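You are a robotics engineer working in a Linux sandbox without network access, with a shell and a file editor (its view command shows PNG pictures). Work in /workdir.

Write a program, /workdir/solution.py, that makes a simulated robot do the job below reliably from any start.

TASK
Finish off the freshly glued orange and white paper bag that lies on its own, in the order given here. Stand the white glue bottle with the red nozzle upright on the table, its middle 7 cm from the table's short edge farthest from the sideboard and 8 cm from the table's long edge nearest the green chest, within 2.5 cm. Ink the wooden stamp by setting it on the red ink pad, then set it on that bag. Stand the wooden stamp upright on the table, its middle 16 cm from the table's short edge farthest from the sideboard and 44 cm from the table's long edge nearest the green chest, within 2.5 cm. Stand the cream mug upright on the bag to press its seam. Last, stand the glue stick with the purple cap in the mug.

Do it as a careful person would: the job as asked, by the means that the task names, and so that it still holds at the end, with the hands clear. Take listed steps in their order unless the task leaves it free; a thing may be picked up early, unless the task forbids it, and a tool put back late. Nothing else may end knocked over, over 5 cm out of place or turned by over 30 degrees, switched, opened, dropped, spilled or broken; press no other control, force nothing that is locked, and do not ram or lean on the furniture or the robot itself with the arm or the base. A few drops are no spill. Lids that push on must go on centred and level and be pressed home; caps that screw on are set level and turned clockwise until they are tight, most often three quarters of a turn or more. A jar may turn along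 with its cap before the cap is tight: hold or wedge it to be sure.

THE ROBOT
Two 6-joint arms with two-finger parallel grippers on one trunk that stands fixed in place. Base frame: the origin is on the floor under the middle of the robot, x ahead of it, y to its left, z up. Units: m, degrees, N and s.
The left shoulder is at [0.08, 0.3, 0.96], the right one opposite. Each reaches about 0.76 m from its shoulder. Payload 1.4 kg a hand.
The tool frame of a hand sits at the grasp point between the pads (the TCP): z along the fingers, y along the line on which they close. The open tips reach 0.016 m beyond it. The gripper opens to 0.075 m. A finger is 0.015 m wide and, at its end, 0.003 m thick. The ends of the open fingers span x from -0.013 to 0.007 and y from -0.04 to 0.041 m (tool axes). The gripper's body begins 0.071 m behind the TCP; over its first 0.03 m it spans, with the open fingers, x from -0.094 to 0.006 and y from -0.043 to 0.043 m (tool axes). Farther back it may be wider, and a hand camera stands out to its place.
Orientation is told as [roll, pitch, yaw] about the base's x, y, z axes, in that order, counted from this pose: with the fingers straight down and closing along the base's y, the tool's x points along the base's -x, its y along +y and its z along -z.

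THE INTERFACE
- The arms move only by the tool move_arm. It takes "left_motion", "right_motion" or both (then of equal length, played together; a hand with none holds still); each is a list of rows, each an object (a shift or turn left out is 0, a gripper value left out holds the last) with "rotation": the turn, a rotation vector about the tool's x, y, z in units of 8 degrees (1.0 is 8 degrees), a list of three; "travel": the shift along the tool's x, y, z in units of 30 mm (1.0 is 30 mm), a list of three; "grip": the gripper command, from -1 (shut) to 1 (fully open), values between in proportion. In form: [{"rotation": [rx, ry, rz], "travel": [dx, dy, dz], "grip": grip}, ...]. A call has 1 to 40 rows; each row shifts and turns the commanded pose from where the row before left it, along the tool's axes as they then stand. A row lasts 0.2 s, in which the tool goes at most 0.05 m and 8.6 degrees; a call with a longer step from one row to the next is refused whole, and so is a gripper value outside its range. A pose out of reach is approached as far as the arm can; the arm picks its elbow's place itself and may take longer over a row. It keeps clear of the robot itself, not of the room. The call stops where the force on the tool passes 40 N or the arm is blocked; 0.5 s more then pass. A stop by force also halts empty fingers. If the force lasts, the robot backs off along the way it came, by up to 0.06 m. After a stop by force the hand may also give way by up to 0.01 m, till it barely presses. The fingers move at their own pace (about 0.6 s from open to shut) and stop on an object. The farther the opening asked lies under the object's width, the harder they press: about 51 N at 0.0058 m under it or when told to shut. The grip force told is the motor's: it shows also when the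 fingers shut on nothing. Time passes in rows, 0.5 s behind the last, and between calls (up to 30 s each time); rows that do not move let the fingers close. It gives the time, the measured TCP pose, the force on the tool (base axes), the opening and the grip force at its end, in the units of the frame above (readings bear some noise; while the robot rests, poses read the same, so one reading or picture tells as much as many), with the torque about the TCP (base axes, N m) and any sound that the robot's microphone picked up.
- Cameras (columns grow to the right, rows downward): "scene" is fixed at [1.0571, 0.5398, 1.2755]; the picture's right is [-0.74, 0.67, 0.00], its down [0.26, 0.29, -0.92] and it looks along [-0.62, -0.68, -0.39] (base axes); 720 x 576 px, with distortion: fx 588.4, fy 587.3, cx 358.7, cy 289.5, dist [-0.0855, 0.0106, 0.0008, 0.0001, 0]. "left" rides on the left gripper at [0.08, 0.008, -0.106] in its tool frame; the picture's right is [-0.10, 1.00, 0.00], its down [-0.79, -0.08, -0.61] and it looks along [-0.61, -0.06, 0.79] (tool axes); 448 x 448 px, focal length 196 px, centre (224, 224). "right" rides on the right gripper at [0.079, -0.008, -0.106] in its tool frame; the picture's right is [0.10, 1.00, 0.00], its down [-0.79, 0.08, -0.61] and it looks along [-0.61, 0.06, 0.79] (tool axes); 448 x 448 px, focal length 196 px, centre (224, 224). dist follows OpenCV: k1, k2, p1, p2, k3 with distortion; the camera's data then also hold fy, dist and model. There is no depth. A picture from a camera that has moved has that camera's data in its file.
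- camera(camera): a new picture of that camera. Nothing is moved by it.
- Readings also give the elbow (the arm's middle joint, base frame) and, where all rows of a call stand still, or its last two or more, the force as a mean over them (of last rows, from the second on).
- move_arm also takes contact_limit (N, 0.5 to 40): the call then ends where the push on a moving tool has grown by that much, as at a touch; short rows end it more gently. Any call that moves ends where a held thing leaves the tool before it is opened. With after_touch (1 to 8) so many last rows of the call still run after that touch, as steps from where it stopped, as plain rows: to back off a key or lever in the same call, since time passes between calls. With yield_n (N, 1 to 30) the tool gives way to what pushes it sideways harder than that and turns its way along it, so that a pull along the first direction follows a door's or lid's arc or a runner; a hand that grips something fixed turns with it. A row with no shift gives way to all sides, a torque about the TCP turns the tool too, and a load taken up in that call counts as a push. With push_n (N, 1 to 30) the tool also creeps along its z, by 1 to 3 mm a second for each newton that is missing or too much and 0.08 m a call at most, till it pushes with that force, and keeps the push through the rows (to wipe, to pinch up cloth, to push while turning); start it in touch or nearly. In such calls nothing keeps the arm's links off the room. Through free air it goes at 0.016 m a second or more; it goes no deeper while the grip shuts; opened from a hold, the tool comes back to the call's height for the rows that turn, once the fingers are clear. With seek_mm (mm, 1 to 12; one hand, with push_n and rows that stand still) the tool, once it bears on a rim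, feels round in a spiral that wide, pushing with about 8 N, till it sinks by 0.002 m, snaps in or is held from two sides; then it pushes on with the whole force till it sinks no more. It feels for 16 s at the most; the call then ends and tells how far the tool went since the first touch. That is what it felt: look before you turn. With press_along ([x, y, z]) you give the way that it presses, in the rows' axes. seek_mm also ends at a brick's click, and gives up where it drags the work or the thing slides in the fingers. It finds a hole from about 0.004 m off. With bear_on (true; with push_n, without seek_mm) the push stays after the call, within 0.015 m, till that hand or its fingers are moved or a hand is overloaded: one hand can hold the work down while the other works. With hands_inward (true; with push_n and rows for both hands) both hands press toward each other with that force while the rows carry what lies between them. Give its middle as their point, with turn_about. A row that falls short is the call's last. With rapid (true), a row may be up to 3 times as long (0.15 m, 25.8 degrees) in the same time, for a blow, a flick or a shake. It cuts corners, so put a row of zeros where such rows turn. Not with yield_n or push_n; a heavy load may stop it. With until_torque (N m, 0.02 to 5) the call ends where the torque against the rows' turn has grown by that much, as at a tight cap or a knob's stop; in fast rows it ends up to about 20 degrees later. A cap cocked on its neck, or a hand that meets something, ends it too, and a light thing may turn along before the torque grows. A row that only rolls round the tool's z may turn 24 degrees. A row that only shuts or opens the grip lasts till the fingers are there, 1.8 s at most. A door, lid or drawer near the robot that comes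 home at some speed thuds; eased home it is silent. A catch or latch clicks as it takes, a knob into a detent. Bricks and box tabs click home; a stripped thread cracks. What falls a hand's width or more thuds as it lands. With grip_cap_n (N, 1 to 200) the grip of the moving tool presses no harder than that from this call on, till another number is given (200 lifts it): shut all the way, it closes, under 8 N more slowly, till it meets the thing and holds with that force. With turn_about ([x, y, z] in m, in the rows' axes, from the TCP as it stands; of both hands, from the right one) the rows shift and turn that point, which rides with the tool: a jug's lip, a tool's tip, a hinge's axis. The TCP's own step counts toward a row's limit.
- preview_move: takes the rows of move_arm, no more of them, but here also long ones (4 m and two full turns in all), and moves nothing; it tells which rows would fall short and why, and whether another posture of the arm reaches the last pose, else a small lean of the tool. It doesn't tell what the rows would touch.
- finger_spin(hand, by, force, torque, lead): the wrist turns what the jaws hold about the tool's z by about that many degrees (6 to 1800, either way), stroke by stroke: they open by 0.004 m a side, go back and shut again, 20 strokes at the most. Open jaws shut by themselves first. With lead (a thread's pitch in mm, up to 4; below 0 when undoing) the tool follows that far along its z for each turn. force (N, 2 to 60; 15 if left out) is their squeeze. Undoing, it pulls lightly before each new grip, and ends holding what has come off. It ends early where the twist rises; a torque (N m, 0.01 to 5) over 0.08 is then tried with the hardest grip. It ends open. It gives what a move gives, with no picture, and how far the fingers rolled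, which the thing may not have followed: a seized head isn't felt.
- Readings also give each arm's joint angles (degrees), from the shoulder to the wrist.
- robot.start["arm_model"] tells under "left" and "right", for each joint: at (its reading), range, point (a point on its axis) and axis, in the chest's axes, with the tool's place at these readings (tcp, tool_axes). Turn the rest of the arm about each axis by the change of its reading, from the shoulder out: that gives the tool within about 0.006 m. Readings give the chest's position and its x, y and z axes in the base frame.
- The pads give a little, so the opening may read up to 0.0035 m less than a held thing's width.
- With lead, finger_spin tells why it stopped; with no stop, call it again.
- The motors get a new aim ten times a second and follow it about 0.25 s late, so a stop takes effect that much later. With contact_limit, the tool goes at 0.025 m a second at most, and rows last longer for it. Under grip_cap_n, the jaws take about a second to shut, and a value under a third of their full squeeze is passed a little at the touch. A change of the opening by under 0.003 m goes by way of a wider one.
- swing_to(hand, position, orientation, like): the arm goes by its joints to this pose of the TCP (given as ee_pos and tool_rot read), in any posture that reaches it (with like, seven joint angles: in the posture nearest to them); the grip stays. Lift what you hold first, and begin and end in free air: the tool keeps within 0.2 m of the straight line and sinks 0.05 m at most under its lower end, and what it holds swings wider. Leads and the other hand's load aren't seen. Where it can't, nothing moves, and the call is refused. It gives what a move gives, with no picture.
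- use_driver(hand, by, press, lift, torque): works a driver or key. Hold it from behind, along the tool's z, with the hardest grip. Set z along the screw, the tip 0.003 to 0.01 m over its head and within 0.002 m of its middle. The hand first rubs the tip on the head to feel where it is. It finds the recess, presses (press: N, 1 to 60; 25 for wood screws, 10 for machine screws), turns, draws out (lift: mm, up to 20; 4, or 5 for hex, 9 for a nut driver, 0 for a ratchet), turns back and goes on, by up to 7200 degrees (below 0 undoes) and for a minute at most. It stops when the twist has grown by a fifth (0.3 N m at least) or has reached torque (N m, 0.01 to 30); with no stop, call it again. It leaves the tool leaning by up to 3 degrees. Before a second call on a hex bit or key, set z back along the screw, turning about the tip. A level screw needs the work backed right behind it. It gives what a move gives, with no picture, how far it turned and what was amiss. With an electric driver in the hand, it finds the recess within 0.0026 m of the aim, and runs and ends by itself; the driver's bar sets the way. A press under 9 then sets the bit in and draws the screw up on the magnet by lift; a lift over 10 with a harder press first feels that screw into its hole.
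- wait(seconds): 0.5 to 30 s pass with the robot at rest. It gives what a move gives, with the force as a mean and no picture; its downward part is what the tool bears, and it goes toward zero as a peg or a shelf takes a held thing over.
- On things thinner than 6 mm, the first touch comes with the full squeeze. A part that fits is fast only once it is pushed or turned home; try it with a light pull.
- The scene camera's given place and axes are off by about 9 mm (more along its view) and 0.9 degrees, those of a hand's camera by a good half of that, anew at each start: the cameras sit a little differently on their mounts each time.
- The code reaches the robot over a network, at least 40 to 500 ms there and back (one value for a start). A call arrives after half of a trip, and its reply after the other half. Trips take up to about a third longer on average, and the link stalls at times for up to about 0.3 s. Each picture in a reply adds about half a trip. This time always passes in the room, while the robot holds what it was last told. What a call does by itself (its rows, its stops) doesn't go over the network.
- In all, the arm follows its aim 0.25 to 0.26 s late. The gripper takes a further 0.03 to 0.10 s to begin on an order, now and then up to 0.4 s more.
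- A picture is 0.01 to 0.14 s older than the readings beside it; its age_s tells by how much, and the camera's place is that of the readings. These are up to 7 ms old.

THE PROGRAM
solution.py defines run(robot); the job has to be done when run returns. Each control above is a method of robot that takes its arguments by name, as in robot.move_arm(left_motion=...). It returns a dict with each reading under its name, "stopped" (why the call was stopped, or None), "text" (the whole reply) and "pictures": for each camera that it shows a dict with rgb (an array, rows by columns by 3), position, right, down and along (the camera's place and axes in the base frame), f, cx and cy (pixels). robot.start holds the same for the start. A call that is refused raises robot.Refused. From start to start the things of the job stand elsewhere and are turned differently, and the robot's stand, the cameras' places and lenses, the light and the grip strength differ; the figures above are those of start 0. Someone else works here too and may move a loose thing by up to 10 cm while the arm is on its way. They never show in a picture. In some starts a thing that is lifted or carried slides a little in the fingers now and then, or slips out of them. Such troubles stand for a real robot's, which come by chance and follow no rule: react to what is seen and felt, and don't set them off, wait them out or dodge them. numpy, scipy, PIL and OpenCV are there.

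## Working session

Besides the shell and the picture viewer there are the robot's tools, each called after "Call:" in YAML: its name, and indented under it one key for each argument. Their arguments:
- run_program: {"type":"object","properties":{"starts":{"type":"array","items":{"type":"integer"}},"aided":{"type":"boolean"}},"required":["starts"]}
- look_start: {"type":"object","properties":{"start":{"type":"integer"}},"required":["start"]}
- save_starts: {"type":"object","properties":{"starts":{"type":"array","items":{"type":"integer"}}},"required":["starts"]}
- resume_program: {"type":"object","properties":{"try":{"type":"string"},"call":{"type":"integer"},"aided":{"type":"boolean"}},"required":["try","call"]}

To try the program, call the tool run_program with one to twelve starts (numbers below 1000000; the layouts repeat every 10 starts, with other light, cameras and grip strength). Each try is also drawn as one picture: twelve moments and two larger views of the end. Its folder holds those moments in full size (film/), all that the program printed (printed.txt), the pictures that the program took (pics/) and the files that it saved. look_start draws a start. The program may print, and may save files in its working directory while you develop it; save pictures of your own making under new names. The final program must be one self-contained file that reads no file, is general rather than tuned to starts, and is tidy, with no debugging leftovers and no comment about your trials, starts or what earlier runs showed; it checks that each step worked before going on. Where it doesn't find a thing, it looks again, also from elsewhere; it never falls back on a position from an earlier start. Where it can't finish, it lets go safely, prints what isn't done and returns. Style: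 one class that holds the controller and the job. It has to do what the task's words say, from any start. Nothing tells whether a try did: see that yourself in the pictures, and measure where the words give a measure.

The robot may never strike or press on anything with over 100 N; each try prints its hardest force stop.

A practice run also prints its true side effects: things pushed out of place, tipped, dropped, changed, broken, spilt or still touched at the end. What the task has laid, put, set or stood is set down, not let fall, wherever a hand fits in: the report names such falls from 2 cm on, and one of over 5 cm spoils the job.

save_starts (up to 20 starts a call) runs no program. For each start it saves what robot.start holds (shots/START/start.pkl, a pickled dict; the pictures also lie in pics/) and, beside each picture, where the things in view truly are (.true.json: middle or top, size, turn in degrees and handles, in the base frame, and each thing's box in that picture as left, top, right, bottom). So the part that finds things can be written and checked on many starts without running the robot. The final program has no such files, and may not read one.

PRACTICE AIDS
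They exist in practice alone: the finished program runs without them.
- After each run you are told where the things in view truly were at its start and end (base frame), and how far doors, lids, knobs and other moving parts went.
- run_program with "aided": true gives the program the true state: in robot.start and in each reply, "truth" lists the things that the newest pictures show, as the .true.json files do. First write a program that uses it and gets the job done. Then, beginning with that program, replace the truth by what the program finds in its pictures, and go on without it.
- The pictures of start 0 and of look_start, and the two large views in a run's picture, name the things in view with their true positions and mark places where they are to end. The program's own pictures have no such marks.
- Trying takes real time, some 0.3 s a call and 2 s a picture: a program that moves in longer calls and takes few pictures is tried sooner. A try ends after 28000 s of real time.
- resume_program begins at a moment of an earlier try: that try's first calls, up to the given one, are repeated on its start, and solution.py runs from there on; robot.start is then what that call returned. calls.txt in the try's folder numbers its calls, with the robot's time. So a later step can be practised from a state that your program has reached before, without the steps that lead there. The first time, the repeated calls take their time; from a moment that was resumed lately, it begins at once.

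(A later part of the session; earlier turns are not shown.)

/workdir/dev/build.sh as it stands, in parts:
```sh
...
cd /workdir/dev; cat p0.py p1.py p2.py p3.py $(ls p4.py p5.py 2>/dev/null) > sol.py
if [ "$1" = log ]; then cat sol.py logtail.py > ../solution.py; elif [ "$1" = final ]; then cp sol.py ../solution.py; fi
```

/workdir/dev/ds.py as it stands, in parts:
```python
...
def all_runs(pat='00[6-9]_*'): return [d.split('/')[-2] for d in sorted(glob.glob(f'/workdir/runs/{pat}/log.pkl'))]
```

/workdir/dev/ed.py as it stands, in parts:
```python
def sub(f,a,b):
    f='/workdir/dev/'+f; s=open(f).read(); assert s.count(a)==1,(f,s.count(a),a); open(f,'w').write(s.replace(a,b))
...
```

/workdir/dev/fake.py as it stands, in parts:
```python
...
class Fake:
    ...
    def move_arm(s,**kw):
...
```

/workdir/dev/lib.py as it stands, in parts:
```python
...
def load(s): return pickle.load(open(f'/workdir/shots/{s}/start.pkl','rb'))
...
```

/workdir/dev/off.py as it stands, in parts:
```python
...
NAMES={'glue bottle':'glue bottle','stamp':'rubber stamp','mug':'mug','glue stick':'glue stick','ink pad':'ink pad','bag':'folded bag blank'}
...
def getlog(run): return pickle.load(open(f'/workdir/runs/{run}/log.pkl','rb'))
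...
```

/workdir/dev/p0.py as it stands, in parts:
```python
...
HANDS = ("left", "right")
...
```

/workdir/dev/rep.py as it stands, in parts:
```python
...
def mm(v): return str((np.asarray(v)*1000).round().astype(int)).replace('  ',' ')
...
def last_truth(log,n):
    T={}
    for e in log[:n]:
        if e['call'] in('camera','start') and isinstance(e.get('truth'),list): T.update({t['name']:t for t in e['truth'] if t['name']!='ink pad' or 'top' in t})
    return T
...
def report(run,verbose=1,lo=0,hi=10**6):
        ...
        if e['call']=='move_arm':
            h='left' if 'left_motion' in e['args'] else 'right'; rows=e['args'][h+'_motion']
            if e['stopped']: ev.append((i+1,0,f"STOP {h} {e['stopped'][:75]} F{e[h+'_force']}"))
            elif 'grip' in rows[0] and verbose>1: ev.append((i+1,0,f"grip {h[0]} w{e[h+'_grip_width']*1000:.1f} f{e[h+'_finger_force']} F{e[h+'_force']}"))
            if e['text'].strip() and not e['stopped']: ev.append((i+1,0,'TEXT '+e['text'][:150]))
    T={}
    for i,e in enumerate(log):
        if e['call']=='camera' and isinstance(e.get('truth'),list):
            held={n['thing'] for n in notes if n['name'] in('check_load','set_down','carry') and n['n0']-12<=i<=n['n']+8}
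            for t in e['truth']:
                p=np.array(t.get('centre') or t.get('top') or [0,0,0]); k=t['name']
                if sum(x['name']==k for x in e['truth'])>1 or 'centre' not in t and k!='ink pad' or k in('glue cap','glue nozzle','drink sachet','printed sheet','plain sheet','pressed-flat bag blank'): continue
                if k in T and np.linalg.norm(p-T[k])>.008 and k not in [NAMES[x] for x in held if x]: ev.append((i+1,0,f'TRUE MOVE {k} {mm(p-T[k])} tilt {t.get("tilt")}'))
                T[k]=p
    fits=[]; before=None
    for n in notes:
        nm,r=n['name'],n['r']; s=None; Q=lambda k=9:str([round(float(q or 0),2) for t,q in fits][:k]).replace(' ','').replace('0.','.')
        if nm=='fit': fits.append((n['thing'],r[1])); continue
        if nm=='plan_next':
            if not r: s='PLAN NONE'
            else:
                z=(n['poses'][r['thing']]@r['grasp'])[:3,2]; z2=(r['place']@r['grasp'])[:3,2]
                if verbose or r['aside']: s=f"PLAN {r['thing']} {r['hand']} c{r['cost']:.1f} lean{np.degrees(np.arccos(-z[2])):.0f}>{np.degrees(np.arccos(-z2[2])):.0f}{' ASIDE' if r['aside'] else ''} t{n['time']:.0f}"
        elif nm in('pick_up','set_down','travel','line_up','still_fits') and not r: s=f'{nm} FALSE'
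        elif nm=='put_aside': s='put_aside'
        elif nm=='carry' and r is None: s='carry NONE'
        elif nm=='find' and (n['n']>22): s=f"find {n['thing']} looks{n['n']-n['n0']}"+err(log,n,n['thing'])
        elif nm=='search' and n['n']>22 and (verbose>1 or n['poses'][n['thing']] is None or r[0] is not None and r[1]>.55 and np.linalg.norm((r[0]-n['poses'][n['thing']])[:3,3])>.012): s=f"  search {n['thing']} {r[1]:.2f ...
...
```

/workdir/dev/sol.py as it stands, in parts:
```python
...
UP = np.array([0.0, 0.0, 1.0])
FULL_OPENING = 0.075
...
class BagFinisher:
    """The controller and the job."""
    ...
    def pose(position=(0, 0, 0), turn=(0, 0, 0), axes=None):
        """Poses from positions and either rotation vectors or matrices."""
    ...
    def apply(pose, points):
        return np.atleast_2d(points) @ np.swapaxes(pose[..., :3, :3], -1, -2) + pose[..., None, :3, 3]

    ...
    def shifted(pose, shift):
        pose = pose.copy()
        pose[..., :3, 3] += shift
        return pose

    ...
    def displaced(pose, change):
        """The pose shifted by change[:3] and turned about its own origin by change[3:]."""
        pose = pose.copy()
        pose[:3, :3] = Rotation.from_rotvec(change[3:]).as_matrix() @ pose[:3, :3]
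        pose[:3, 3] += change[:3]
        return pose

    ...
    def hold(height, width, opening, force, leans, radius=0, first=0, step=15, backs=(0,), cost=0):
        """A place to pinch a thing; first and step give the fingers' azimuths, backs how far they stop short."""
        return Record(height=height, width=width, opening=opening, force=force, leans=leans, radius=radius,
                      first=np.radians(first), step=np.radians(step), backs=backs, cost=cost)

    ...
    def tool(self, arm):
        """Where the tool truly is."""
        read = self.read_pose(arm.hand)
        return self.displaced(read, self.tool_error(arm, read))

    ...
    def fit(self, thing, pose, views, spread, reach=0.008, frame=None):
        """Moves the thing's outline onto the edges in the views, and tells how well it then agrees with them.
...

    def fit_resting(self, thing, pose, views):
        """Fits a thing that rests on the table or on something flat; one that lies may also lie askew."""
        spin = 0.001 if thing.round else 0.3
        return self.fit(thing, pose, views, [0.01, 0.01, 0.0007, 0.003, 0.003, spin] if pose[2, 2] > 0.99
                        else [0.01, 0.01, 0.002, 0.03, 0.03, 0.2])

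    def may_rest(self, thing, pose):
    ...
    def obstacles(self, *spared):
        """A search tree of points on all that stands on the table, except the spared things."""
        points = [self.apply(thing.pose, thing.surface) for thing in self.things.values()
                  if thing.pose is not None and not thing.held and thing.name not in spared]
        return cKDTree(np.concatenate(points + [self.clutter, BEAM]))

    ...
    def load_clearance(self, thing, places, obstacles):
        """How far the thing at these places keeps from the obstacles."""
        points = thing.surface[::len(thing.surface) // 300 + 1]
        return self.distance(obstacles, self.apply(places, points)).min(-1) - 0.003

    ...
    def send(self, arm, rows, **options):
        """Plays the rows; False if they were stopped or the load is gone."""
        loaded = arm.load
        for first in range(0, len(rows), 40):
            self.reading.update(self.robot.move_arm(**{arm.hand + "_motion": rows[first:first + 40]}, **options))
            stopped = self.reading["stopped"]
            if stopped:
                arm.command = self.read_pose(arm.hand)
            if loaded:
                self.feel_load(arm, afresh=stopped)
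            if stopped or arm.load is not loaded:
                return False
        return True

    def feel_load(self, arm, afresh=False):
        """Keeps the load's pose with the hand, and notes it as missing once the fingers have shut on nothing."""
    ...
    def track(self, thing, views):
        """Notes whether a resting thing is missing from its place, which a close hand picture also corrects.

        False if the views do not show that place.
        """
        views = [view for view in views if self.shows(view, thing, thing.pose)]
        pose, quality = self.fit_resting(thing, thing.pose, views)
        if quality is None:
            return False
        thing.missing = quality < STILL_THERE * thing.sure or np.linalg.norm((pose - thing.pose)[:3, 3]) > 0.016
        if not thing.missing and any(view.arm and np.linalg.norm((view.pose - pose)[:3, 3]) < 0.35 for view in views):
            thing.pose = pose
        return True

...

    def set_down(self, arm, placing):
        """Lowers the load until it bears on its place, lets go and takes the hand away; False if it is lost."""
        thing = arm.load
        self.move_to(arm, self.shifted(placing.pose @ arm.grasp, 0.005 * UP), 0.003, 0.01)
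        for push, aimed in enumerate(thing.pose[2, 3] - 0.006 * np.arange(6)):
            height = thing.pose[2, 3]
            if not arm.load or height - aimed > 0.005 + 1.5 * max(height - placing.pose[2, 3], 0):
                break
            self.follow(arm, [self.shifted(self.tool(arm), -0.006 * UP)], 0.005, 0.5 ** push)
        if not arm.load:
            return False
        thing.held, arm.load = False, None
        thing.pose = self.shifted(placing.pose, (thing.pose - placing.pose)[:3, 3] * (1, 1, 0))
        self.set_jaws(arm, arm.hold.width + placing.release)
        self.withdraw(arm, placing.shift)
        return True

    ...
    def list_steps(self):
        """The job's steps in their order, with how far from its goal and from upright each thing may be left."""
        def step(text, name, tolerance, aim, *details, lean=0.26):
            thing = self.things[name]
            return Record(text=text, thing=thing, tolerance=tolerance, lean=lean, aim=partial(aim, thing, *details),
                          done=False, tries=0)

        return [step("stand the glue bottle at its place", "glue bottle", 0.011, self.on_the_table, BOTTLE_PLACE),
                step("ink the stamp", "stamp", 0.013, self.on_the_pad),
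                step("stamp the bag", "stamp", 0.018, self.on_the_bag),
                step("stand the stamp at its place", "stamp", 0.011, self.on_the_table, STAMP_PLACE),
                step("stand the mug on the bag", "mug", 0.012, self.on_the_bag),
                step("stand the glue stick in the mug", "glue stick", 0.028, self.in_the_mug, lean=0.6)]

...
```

```bash
cd /workdir/dev && export OMP_NUM_THREADS=1 OPENBLAS_NUM_THREADS=1 && cat > t28.py <<'E'
from ds import *
# set-downs: read tool motion per call, relative to the last look; true shift of thing and bag
def show(run,which):
    log=getlog(run); notes=log[0]['notes']
    for j,n in enumerate(notes):
        if n['name']!='set_down': continue
        at=[m for m in notes[j:] if m['name']=='attempt'][0]
        if which not in at['r'][0]: continue
        c=[m for m in notes[:j] if m['name']=='carry'][-1]; h=[h for h in HANDS if c['grasps'][h] is not None][0]; k=c['thing']
        e0=[e for e in log[:n['n0']] if e['call']=='move_arm'][-1]; p0=np.array(e0[h+'_ee_pos']); T0=last_truth(log,n['n0']); T1=last_truth(log,n['n']+2)
        z=c['tools'][h][:3,2]
        print(run[-3:],n['n0'],k,h[0],'z',np.round(z,2).tolist(),'want',mm((c['r']-c['poses'][k])[:3,3]),'true',mm(np.subtract(T1[NAMES[k]]['centre'],T0[NAMES[k]]['centre'])),'bag',mm(np.subtract(T1[NAMES['bag']]['centre'],T0[NAMES['bag']]['centre'])))
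        print('   ',*[mm(np.array(e[h+'_ee_pos'])-p0)+('G' if 'grip' in e['args'][h+'_motion'][0] else '')+'f%.0f'%e[h+'_force'][2] for e in log[n['n0']:n['n']] if e['call']=='move_arm'])
for run in all_runs('00[89]_*'): show(run,sys.argv[1])
E
timeout 500 python t28.py 'stamp the bag'
```

```text
101 91 stamp l z [-0.06, -0.11, -0.99] want [ -2 -2 -16] true [ -2  0 -18] bag [ 0 0 -1]
    [ -1 -1 -12]f0 [ 0 -1 -17]f2 [ 0 -2 -18]f4 [ -1 -2 -22]Gf2 [ 1 5 66]f-2
103 112 stamp r z [0.17, 0.63, -0.75] want [ 1  1 -21] true [ 12 13 -20] bag [ 6 -4 -1]
    [ 0  0 -17]f2 [ 4  2 -20]f4 [ 9  7 -21]f4 [ 6  5 -23]Gf3 [ -2 -36 53]f-2
105 98 stamp l z [0.39, -0.57, -0.72] want [ 0 -1 -15] true [ 1 -4 -16] bag [ 0 -2 -1]
    [ -3  1 -15]f3 [ -4  1 -14]f-2 [ -4  1 -14]f-4 [ -3  2 -11]f-3 [ -3  0 -17]f3 [ 1 -3 -18]f4 [ 0 -2 -21]Gf1 [-25 36 51]f-3
106 92 stamp r z [-0.01, 0.67, -0.75] want [ 2  2 -20] true [ 7 14 -19] bag [ 7 -3 -1]
    [ 0  4 -15]f3 [ 3  5 -19]f2 [ 6 10 -19]f4 [ 6 10 -18]Gf-0 [ 7 3 66]f-2
109 89 stamp r z [-0.01, 0.65, -0.76] want [ 2  3 -20] true [ 2  7 -19] bag [-2 0 -1]
    [ -4  4 -16]f0 [ 0  8 -19]f4 [ 0  8 -19]f8 [ 1  8 -18]Gf1 [ 1 2 66]f-3
110 94 stamp r z [0.2, 0.74, -0.64] want [ 3  5 -17] true [ 8 16 -17] bag [ 1 1 -1]
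    [ -2  1 -15]f4 [ 0  1 -14]f-1 [ 3  4 -17]f3 [ 7  7 -17]f5 [ 4  5 -23]Gf2 [ 2 -3 61]f-1
114 89 stamp r z [0.77, -0.18, -0.61] want [ 0  1 -20] true [ 12  2 -19] bag [ 0 0 -1]
    [ -2  2 -16]f2 [ -1  3 -20]f2 [ 3  4 -20]f3 [ 2  4 -23]Gf1 [-35 12 54]f-3
118 143 stamp r z [0.13, 0.5, -0.86] want [ 1  5 -18] true [ 4 11 -19] bag [-1 3 -1]
    [ -3  6 -16]f3 [ 2  8 -12]f-1 [ 1  8 -19]f3 [ 5 11 -20]f5 [ 5 12 -20]f11 [ 5 12 -19]Gf0 [ -2 -22 59]f-1
102 95 stamp l z [0.34, -0.57, -0.75] want [ -4 -1 -19] true [ 6 -12 -18] bag [-1 0 -1]
    [ -6  1 -18]f2 [ -5  1 -17]f-1 [ -4 -2 -15]f-2 [ -2 -4 -19]f3 [ 2 -10 -19]f3 [ 2 -8 -20]Gf3 [-22 33 50]f-2
107 92 stamp r z [0.15, 0.61, -0.77] want [ 6  2 -16] true [ 10 18 -17] bag [12 -8 -1]
    [ 3 -1 -16]f2 [ 3  0 -14]f-2 [ 6  2 -11]f-2 [ 4  3 -18]f1 [ 8  6 -18]f4 [ 12 12 -18]f6 [ 9  9 -23]Gf2 [ -3 -34 50]f-4
107 150 stamp r z [0.31, 0.56, -0.77] want [ 3  3 -17] true [ 9 12 -18] bag [ 3 -6 -1]
    [ 0  1 -16]f2 [ 0  1 -16]f-3 [ 2  2 -11]f-5 [ 2  1 -19]f1 [ 6  5 -19]f3 [ 9  9 -19]f5 [ 7  7 -24]Gf2 [-16 -32 47]f-2
112 97 stamp l z [0.17, -0.6, -0.78] want [ -1 -1 -21] true [ 5 -6 -22] bag [ 3 0 -1]
    [ -2 -3 -18]f0 [ 0 -2 -18]f-2 [ 0  0 -22]f2 [ 4 -4 -23]f4 [ 0 -1 -27]Gf2 [-14 45 44]f-3
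117 93 stamp r z [0.55, 0.31, -0.77] want [ 1  3 -16] true [ 4  9 -18] bag [ 5 -13 -1]
    [ -2  1 -16]f1 [ -2  0 -16]f-5 [ -1  1 -13]f-1 [ -1  1 -18]f2 [ 4  7 -19]f6 [ 2  4 -24]Gf1 [-2 2 62]f-2
117 162 stamp r z [0.31, 0.55, -0.77] want [ 2  1 -17] true [ 9  8 -18] bag [ 0 0 -1]
    [ -2 -2 -16]f-0 [ -2 -2 -16]f-2 [ 0  0 -14]f-4 [ 2  1 -19]f1 [ 7  6 -19]f4 [ 6  6 -19]Gf2 [-16 -33 53]f-3
120 99 stamp r z [0.74, -0.0, -0.67] want [ 0 -2 -18] true [ 10  1 -20] bag [-3 5 -1]
    [ -1  0 -16]f2 [ -1 -2 -16]f-2 [ 0 -2 -21]f3 [ 5  0 -21]f3 [ 5  1 -20]Gf-1 [-31  0 56]f-4
124 98 stamp r z [0.72, -0.2, -0.66] want [ 0  2 -17] true [ 6  5 -19] bag [-1 -7 -1]
    [ -1  1 -14]f2 [ 0  2 -20]f3 [ 4  5 -20]f4 [ 2  4 -21]Gf3 [-49 17 45]f-2
128 142 stamp r z [0.14, 0.51, -0.85] want [ 5  5 -17] true [ 15 17 -17] bag [ 0 0 -1]
    [ 2  2 -15]f2 [ 3  4 -14]f-2 [ 6  7 -18]f4 [ 11 13 -18]f4 [ 7  9 -23]Gf3 [ -3 -26 53]f-2
131 93 stamp l z [-0.07, -0.11, -0.99] want [ 0 -3 -15] true [ 0 -1 -17] bag [-3 -6 -1]
    [ 1 -2 -11]f2 [ 0 -2 -18]f2 [ 0 -2 -18]f6 [ -2 -3 -25]Gf2 [ 1 5 60]f-2
```

```bash
cd /workdir/dev && export OMP_NUM_THREADS=1 OPENBLAS_NUM_THREADS=1 && cat > t29.py <<'E'
from ds import *
# per step: true horizontal slide beyond the wanted one, along and across the fingers' direction; read slide in the last push
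out={}
for run in all_runs(sys.argv[1]):
    log=getlog(run); notes=log[0]['notes']
    for j,n in enumerate(notes):
        if n['name']!='set_down': continue
        at=[m for m in notes[j:] if m['name']=='attempt'][0]
        c=[m for m in notes[:j] if m['name']=='carry'][-1]; h=[h for h in HANDS if c['grasps'][h] is not None]
        if not h or c['r'] is None: continue
        h=h[0]; k=c['thing']; T0=last_truth(log,n['n0']); T1=last_truth(log,n['n']+2); z=c['tools'][h][:3,2]; a=z[:2]/np.linalg.norm(z[:2]); A=np.array([a,[-a[1],a[0]]])
        d=np.subtract(T1[NAMES[k]]['centre'],T0[NAMES[k]]['centre'])[:2]-(c['r']-c['poses'][k])[:2,3]
        M=[e for e in log[n['n0']:n['n']] if e['call']=='move_arm']; g=[i for i,e in enumerate(M) if 'grip' in e['args'][h+'_motion'][0]][0]
        p=np.subtract(M[g-1][h+'_ee_pos'],M[g-2][h+'_ee_pos'])
        out.setdefault(at['r'][0],[]).append((np.degrees(np.arccos(-z[2])),*(A@d*1000),*(A@p[:2]*1000),p[2]*1000,M[g-1][h+'_force'][2],g))
np.set_printoptions(precision=0,suppress=True)
for k,x in out.items():
    x=np.array(x); x=x[np.argsort(x[:,0])]; print(k,len(x))
    for i,nm in enumerate(('lean','along','across','push along','push across','push z','fz','calls')):
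        if i in (0,1,2,3,6): print('  ',nm.ljust(11),' '.join('%3.0f'%v for v in x[:,i]))
E
timeout 500 python t29.py '00[89]_*'
```

```text
stand the glue bottle at its place 20
   lean          7   8  15  16  44  44  44  44  45  45  46  50  50  50  51  52  59  59  60  62
   along        -2  -1   2   3   2   3   1   0   2   5   2   1   3   3   3  -0   4   6   7   3
   across        2   2   5  -0  -3  -3  -1   3   0  -1   2  -2  -3  -5  -1   2  -3   0  -0  -5
   push along    0   1   2   2   2   2   2   0   2   1   1   2   2   1   1   2   2   3   4   3
   fz            6   6  10  10   5   5   5   5   5   7   6   5   6   5   5   5   4   7   4   7
ink the stamp 18
   lean         24  24  39  40  41  41  49  49  50  50  55  55  55  56  57  57  59  65
   along         1   2   3   6   3   4   3   4   4   2   1   4   2   3   5   5   3   5
   across        1  -1  -1  -1   2   5   6   4   4   4   1   1   1   5   2   2   7   2
   push along    1   0   1   2   2   2   1   1   1   2   1   1   2   3   1   2   1   1
   fz            4   4   2   3   3   3   5   2   1   1   3   4   4   4   4   2   3   4
stamp the bag 18
   lean          7   7  31  32  39  39  39  40  40  40  41  41  42  44  48  48  50  53
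   along        -1  -2   6  14   6  16   9   6  11   4  14  14  12   3  10   6  12  11
   across       -1  -1  -1  -7   5  -0  -2   3  -1  -1  -8   3  -5  -0   3   4  -2   4
   push along    0  -0   1   8   5   7   7   7   6   0   6   6   4   5   5   3   4   3
   fz            4   6  11   4   4   6   4   6   5   8   4   3   4   4   3   4   5   3
stand the stamp at its place 17
   lean         40  41  47  48  48  48  48  49  49  50  51  52  52  54  58  58  60
   along         3   3   3   3   5   3   4   5   4   8   3   6   3   1   5   4   3
   across        1  -2  -1   0   1   3  -1  -0   0  -1  -0   0   2  -1   1  -1  -1
   push along    1   2   1   2   0   2   3   3   1   2   1   2   1   1   2   2   1
   fz            4   2   2   2   3   4   4   3   4   4   3   5   5   2   2   3   3
stand the mug on the bag 16
   lean         21  27  27  29  29  31  31  37  39  40  41  45  47  47  47  48
   along         0   3   2   1   2   1   6   2  -0   1   2   3   6   9   6   1
   across       -1   3  -2   2  -1  -3  -0  -0  -4  -1   3  -8  -1  -4   1  -2
   push along    0   1   0   1   0   0   4   2   0   0   0   3   2   3   2   0
   fz            9  18  16   1  10   7   7   4  10  10  12   6   5   3   8   8
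stand the glue stick in the mug 20
   lean          0   1   1   2   7   8   8  10  10  11  14  15  16  16  16  16  19  22  24  25
   along         0  -0   1   1   0  -8  -2   3   3  -7  -4  -0   1  -2  -1   1  -0  -4  -0   2
   across       -1   1   2  -1   1   1  -1  -3   1   0  -5   1  -1  -4   1  -2  -0  -0  -3  -0
   push along   -0   0   0  -0  -0   0  -0  -0   0   0   1   0   0  -0   1  -0   1   0   0   1
   fz            8   6   5   6   7   7  10   5   7   8   7  10   6   5   9   5   6   8  11   8
```

```bash
cd /workdir/dev && export OMP_NUM_THREADS=1 OPENBLAS_NUM_THREADS=1 && cat > t30.py <<'E'
from ds import *
# error of the stamp's turn over a run
for run in all_runs(sys.argv[1]):
    log=getlog(run); o=[]
    for n in log[0]['notes']:
        if n['name'] in('check_load','track') and n['thing']=='stamp' and n['poses']['stamp'] is not None:
            t=last_truth(log,n['n']).get(NAMES['stamp']); P=n['poses']['stamp']; d=(np.degrees(np.arctan2(P[1,0],P[0,0]))-t['yaw']+90)%180-90
            if abs(d)>8 and (not o or abs(o[-1][2]-d)>3): o.append((n['n']-1,n['name'][0],int(d)))
    print(run,*[f'{a}{b}:{c}' for a,b,c in o])
E
timeout 500 python t30.py '00[89]_*'; timeout 300 python rep.py pics 009_start107 156 186
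```

```text
008_start101
008_start103
008_start105
008_start106
008_start109
008_start110 110t:-8
008_start114
008_start118
009_start102
009_start107 159t:17 163t:21 165t:32 175t:38 193t:45 197t:41
009_start112
009_start117 105t:-11 180t:9
009_start120
009_start124
009_start128
009_start131
```

View /workdir/dev/a.png

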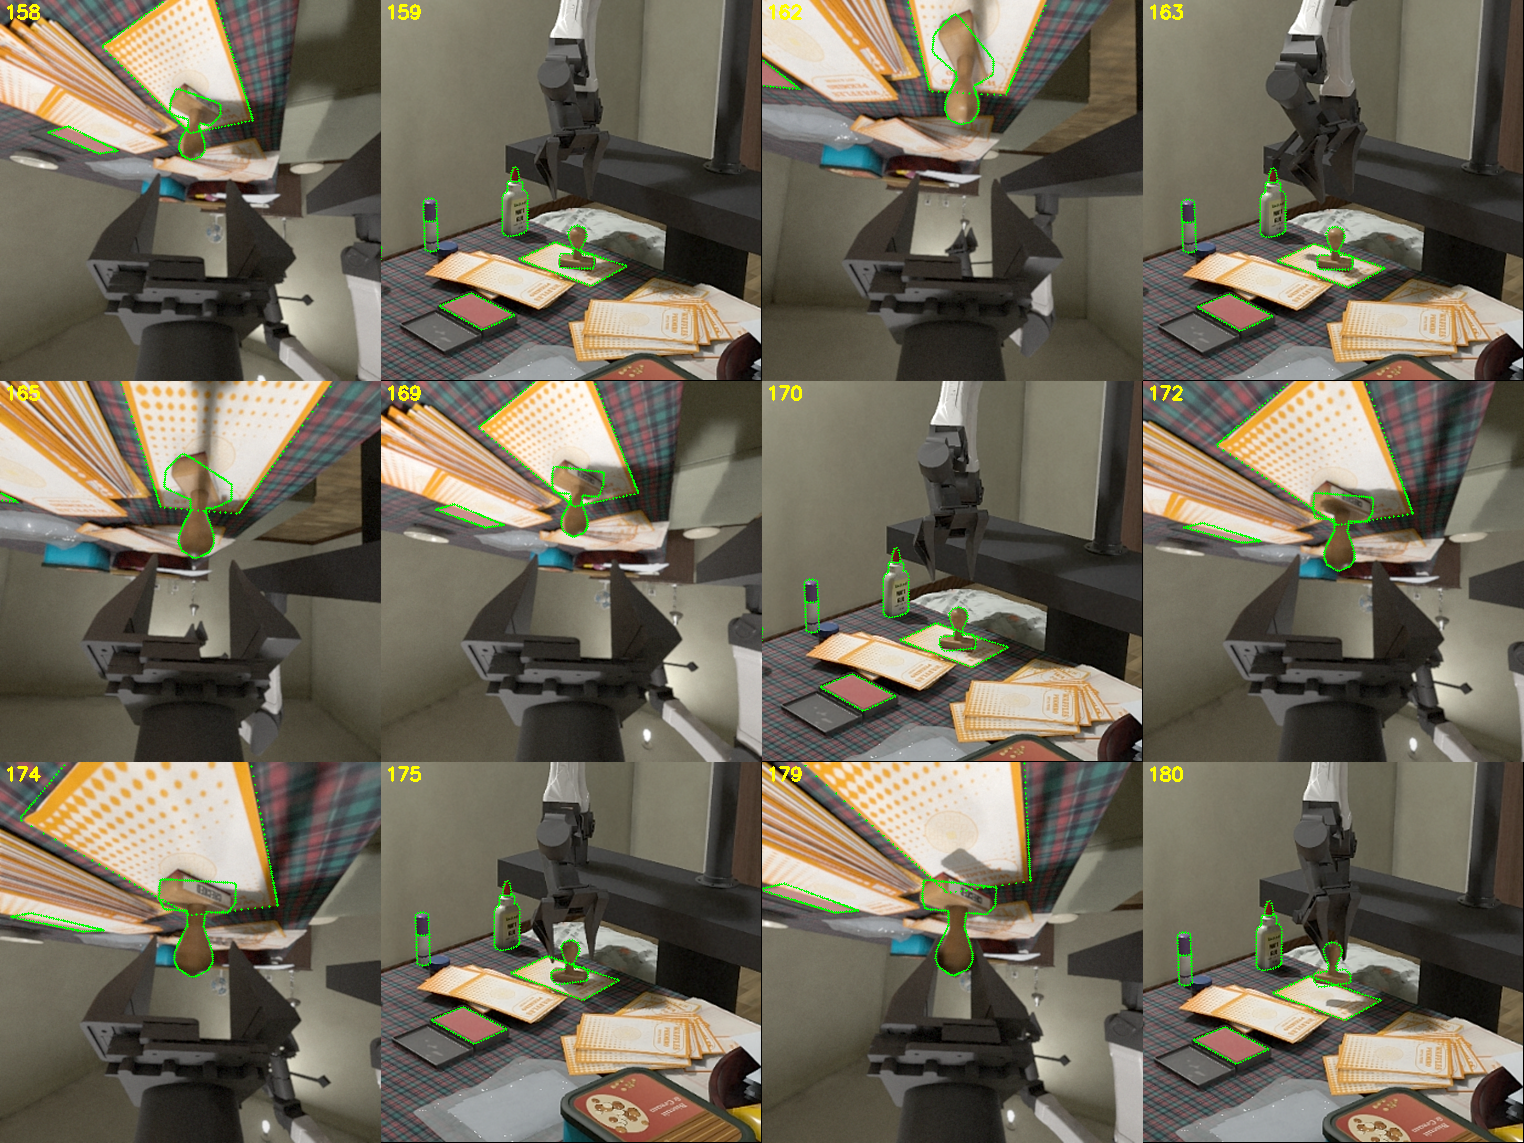

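```bash
cd /workdir/dev && export OMP_NUM_THREADS=1 OPENBLAS_NUM_THREADS=1 && cat > e5.py <<'E'
from ed import *
sub('p3.py','''    def fit_resting(self, thing, pose, views):
        """Fits a thing that rests on the table or on something flat; one that lies may also lie askew."""
        spin = 0.001 if thing.round else 0.3
        return self.fit(thing, pose, views, [0.01, 0.01, 0.0007, 0.003, 0.003, spin] if pose[2, 2] > 0.99
                        else [0.01, 0.01, 0.002, 0.03, 0.03, 0.2])
''','''    def fit_resting(self, thing, pose, views, turn=0.3):
        """Fits a thing that rests on the table or on something flat; one that lies may also lie askew."""
        standing = [0.01, 0.01, 0.0007, 0.003, 0.003, 0.001 if thing.round else turn]
        return self.fit(thing, pose, views, standing if pose[2, 2] > 0.99 else [0.01, 0.01, 0.002, 0.03, 0.03, turn])
''')
sub('p5.py','self.fit_resting(thing, thing.pose, views)','self.fit_resting(thing, thing.pose, views, turn=0.025)')
sub('p5.py','''        for push, aimed in enumerate(''','''        fingers = self.tool(arm)[:3, 2]
        down = fingers[2] * fingers * (1, 1, 0) - UP  # slanted, since the soft wrist would skid the load forward
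        for push, aimed in enumerate(''')
sub('p5.py','self.shifted(self.tool(arm), -0.006 * UP)','self.shifted(self.tool(arm), 0.006 * down)')
sub('p5.py','"stamp", 0.018,','"stamp", 0.027,')
E
python e5.py
cat > faults.py <<'E'

# ---- development fault injection (not part of the final program)
import os as _os
_start = int(_os.getcwd().rsplit('start', 1)[1]) if 'start' in _os.getcwd() else 0
_rng = np.random.default_rng(_start)
_todo = []
if 1000 <= _start < 3000:
    _steps = ['stand the glue b', 'ink the stamp', 'stamp the bag', 'stand the stamp ', 'stand the mug on', 'stand the glue s']
    _todo = [('move', _steps[i]) for i in _rng.permutation(6)[:3]] + [('support', _steps[_rng.choice([1, 2, 4, 5])])]
    if _start >= 2000: _todo = [('drop', _steps[[0, _rng.integers(1, 4), 4, 5][_start // 100 % 4]])]
_now = {'step': None, 'carry': False}
def _note(self, text):
    self.robot.log[0].setdefault('notes', []).append({'name': 'fault', 'n0': len(self.robot.log), 'n': len(self.robot.log), 'r': text, 'thing': None})
def _fake_move(self, thing):
    for _ in range(200):
        a, d = _rng.uniform(0, 7), _rng.uniform(0.025, 0.1)
        P = self.displaced(thing.pose, np.array([d * np.cos(a), d * np.sin(a), 0, 0, 0, _rng.uniform(-.3, .3)]))
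        others = self.obstacles(thing.name, *(['bag', 'ink pad'] if not thing.flat else []))
        if (self.apply(np.linalg.inv(self.table) @ P, thing.surface)[:, :2].min() > 0.0 and (thing.flat or self.load_clearance(thing, P[None], others)[0] > -0.002)
                and min(np.linalg.norm(P[:2, 3] - arm.base[:2]) for arm in self.arms.values()) < 0.64):
            _note(self, f'belief of {thing.name} shifted {((P - thing.pose)[:2, 3] * 1000).round()}'); thing.pose = P; return
_attempt, _carry, _follow = BagFinisher.attempt, BagFinisher.carry, BagFinisher.follow
def _attempt2(self, step):
    _now['step'] = step.text[:16]
    if ('move', _now['step']) in _todo:
        _todo.remove(('move', _now['step'])); _fake_move(self, step.thing)
    return _attempt(self, step)
def _carry2(self, arm, aim):
    if ('support', _now['step']) in _todo and aim().support:
        _todo.remove(('support', _now['step'])); _fake_move(self, self.things[aim().support])
    _now['carry'] = True
    return _carry(self, arm, aim)
def _follow2(self, arm, path, pace, boost=1):
    first, _now['carry'] = _now['carry'], False
    if first and ('drop', _now['step']) in _todo:
        _todo.remove(('drop', _now['step'])); k = max(1, int(len(path) * _rng.uniform(0.05, 0.95)))
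        _follow(self, arm, path[:k], pace, boost); _note(self, f'drop {arm.load.name} at {k}/{len(path)} z{self.apply(arm.load.pose, arm.load.surface)[:, 2].min():.3f}')
        g = float(np.clip(2 * (arm.hold.width + 0.022) / FULL_OPENING - 1, -1, 1))
        self.robot.move_arm(**{arm.hand + '_motion': [{'grip': g}, {}, {}]})
        self.reading.update(self.robot.move_arm(**{arm.hand + '_motion': [{'grip': -1}, {}]}))
        self.feel_load(arm, afresh=True)
        return False
    return _follow(self, arm, path, pace, boost)
BagFinisher.attempt, BagFinisher.carry, BagFinisher.follow = _attempt2, _carry2, _follow2
E
sed -i 's/cat sol.py logtail.py >/cat sol.py logtail.py faults.py >/' build.sh
python - <<'E'
s=open('/workdir/dev/rep.py').read()
s=s.replace("        if nm=='plan_next':\n","        if nm=='fault': s='FAULT '+r\n        elif nm=='plan_next':\n")
s=s.replace("n['n0']-12<=i<=n['n']+8","n['n0']-12<=i<=n['n']+12").replace("'pressed-flat bag blank'):","'pressed-flat bag blank','pressed-flat waffle bag'):")
open('/workdir/dev/rep.py','w').write(s)
E
./build.sh log && timeout 500 python t8.py 7 2>&1 | tail -3
```

```text
    s=int(sys.argv[1]); B,V=pickle.load(open(f'/tmp/found{s}.pkl','rb')); new=B.build_things()
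                                        ~~~~^^^^^^^^^^^^^^^^^^^^^^^^^^^
FileNotFoundError: [Errno 2] No such file or directory: '/tmp/found7.pkl'
```

```bash
cd /workdir/dev && export OMP_NUM_THREADS=1 OPENBLAS_NUM_THREADS=1 && timeout 500 python t8.py 3 2>&1 | tail -3; cd /workdir && python -c "import solution"
```

```text
Giving up: I cannot get the glue bottle to its place.
Not done: stand the glue bottle at its place; ink the stamp; stamp the bag; stand the stamp at its place; stand the mug on the bag; stand the glue stick in the mug.
min slack 0.1931142808821915
```

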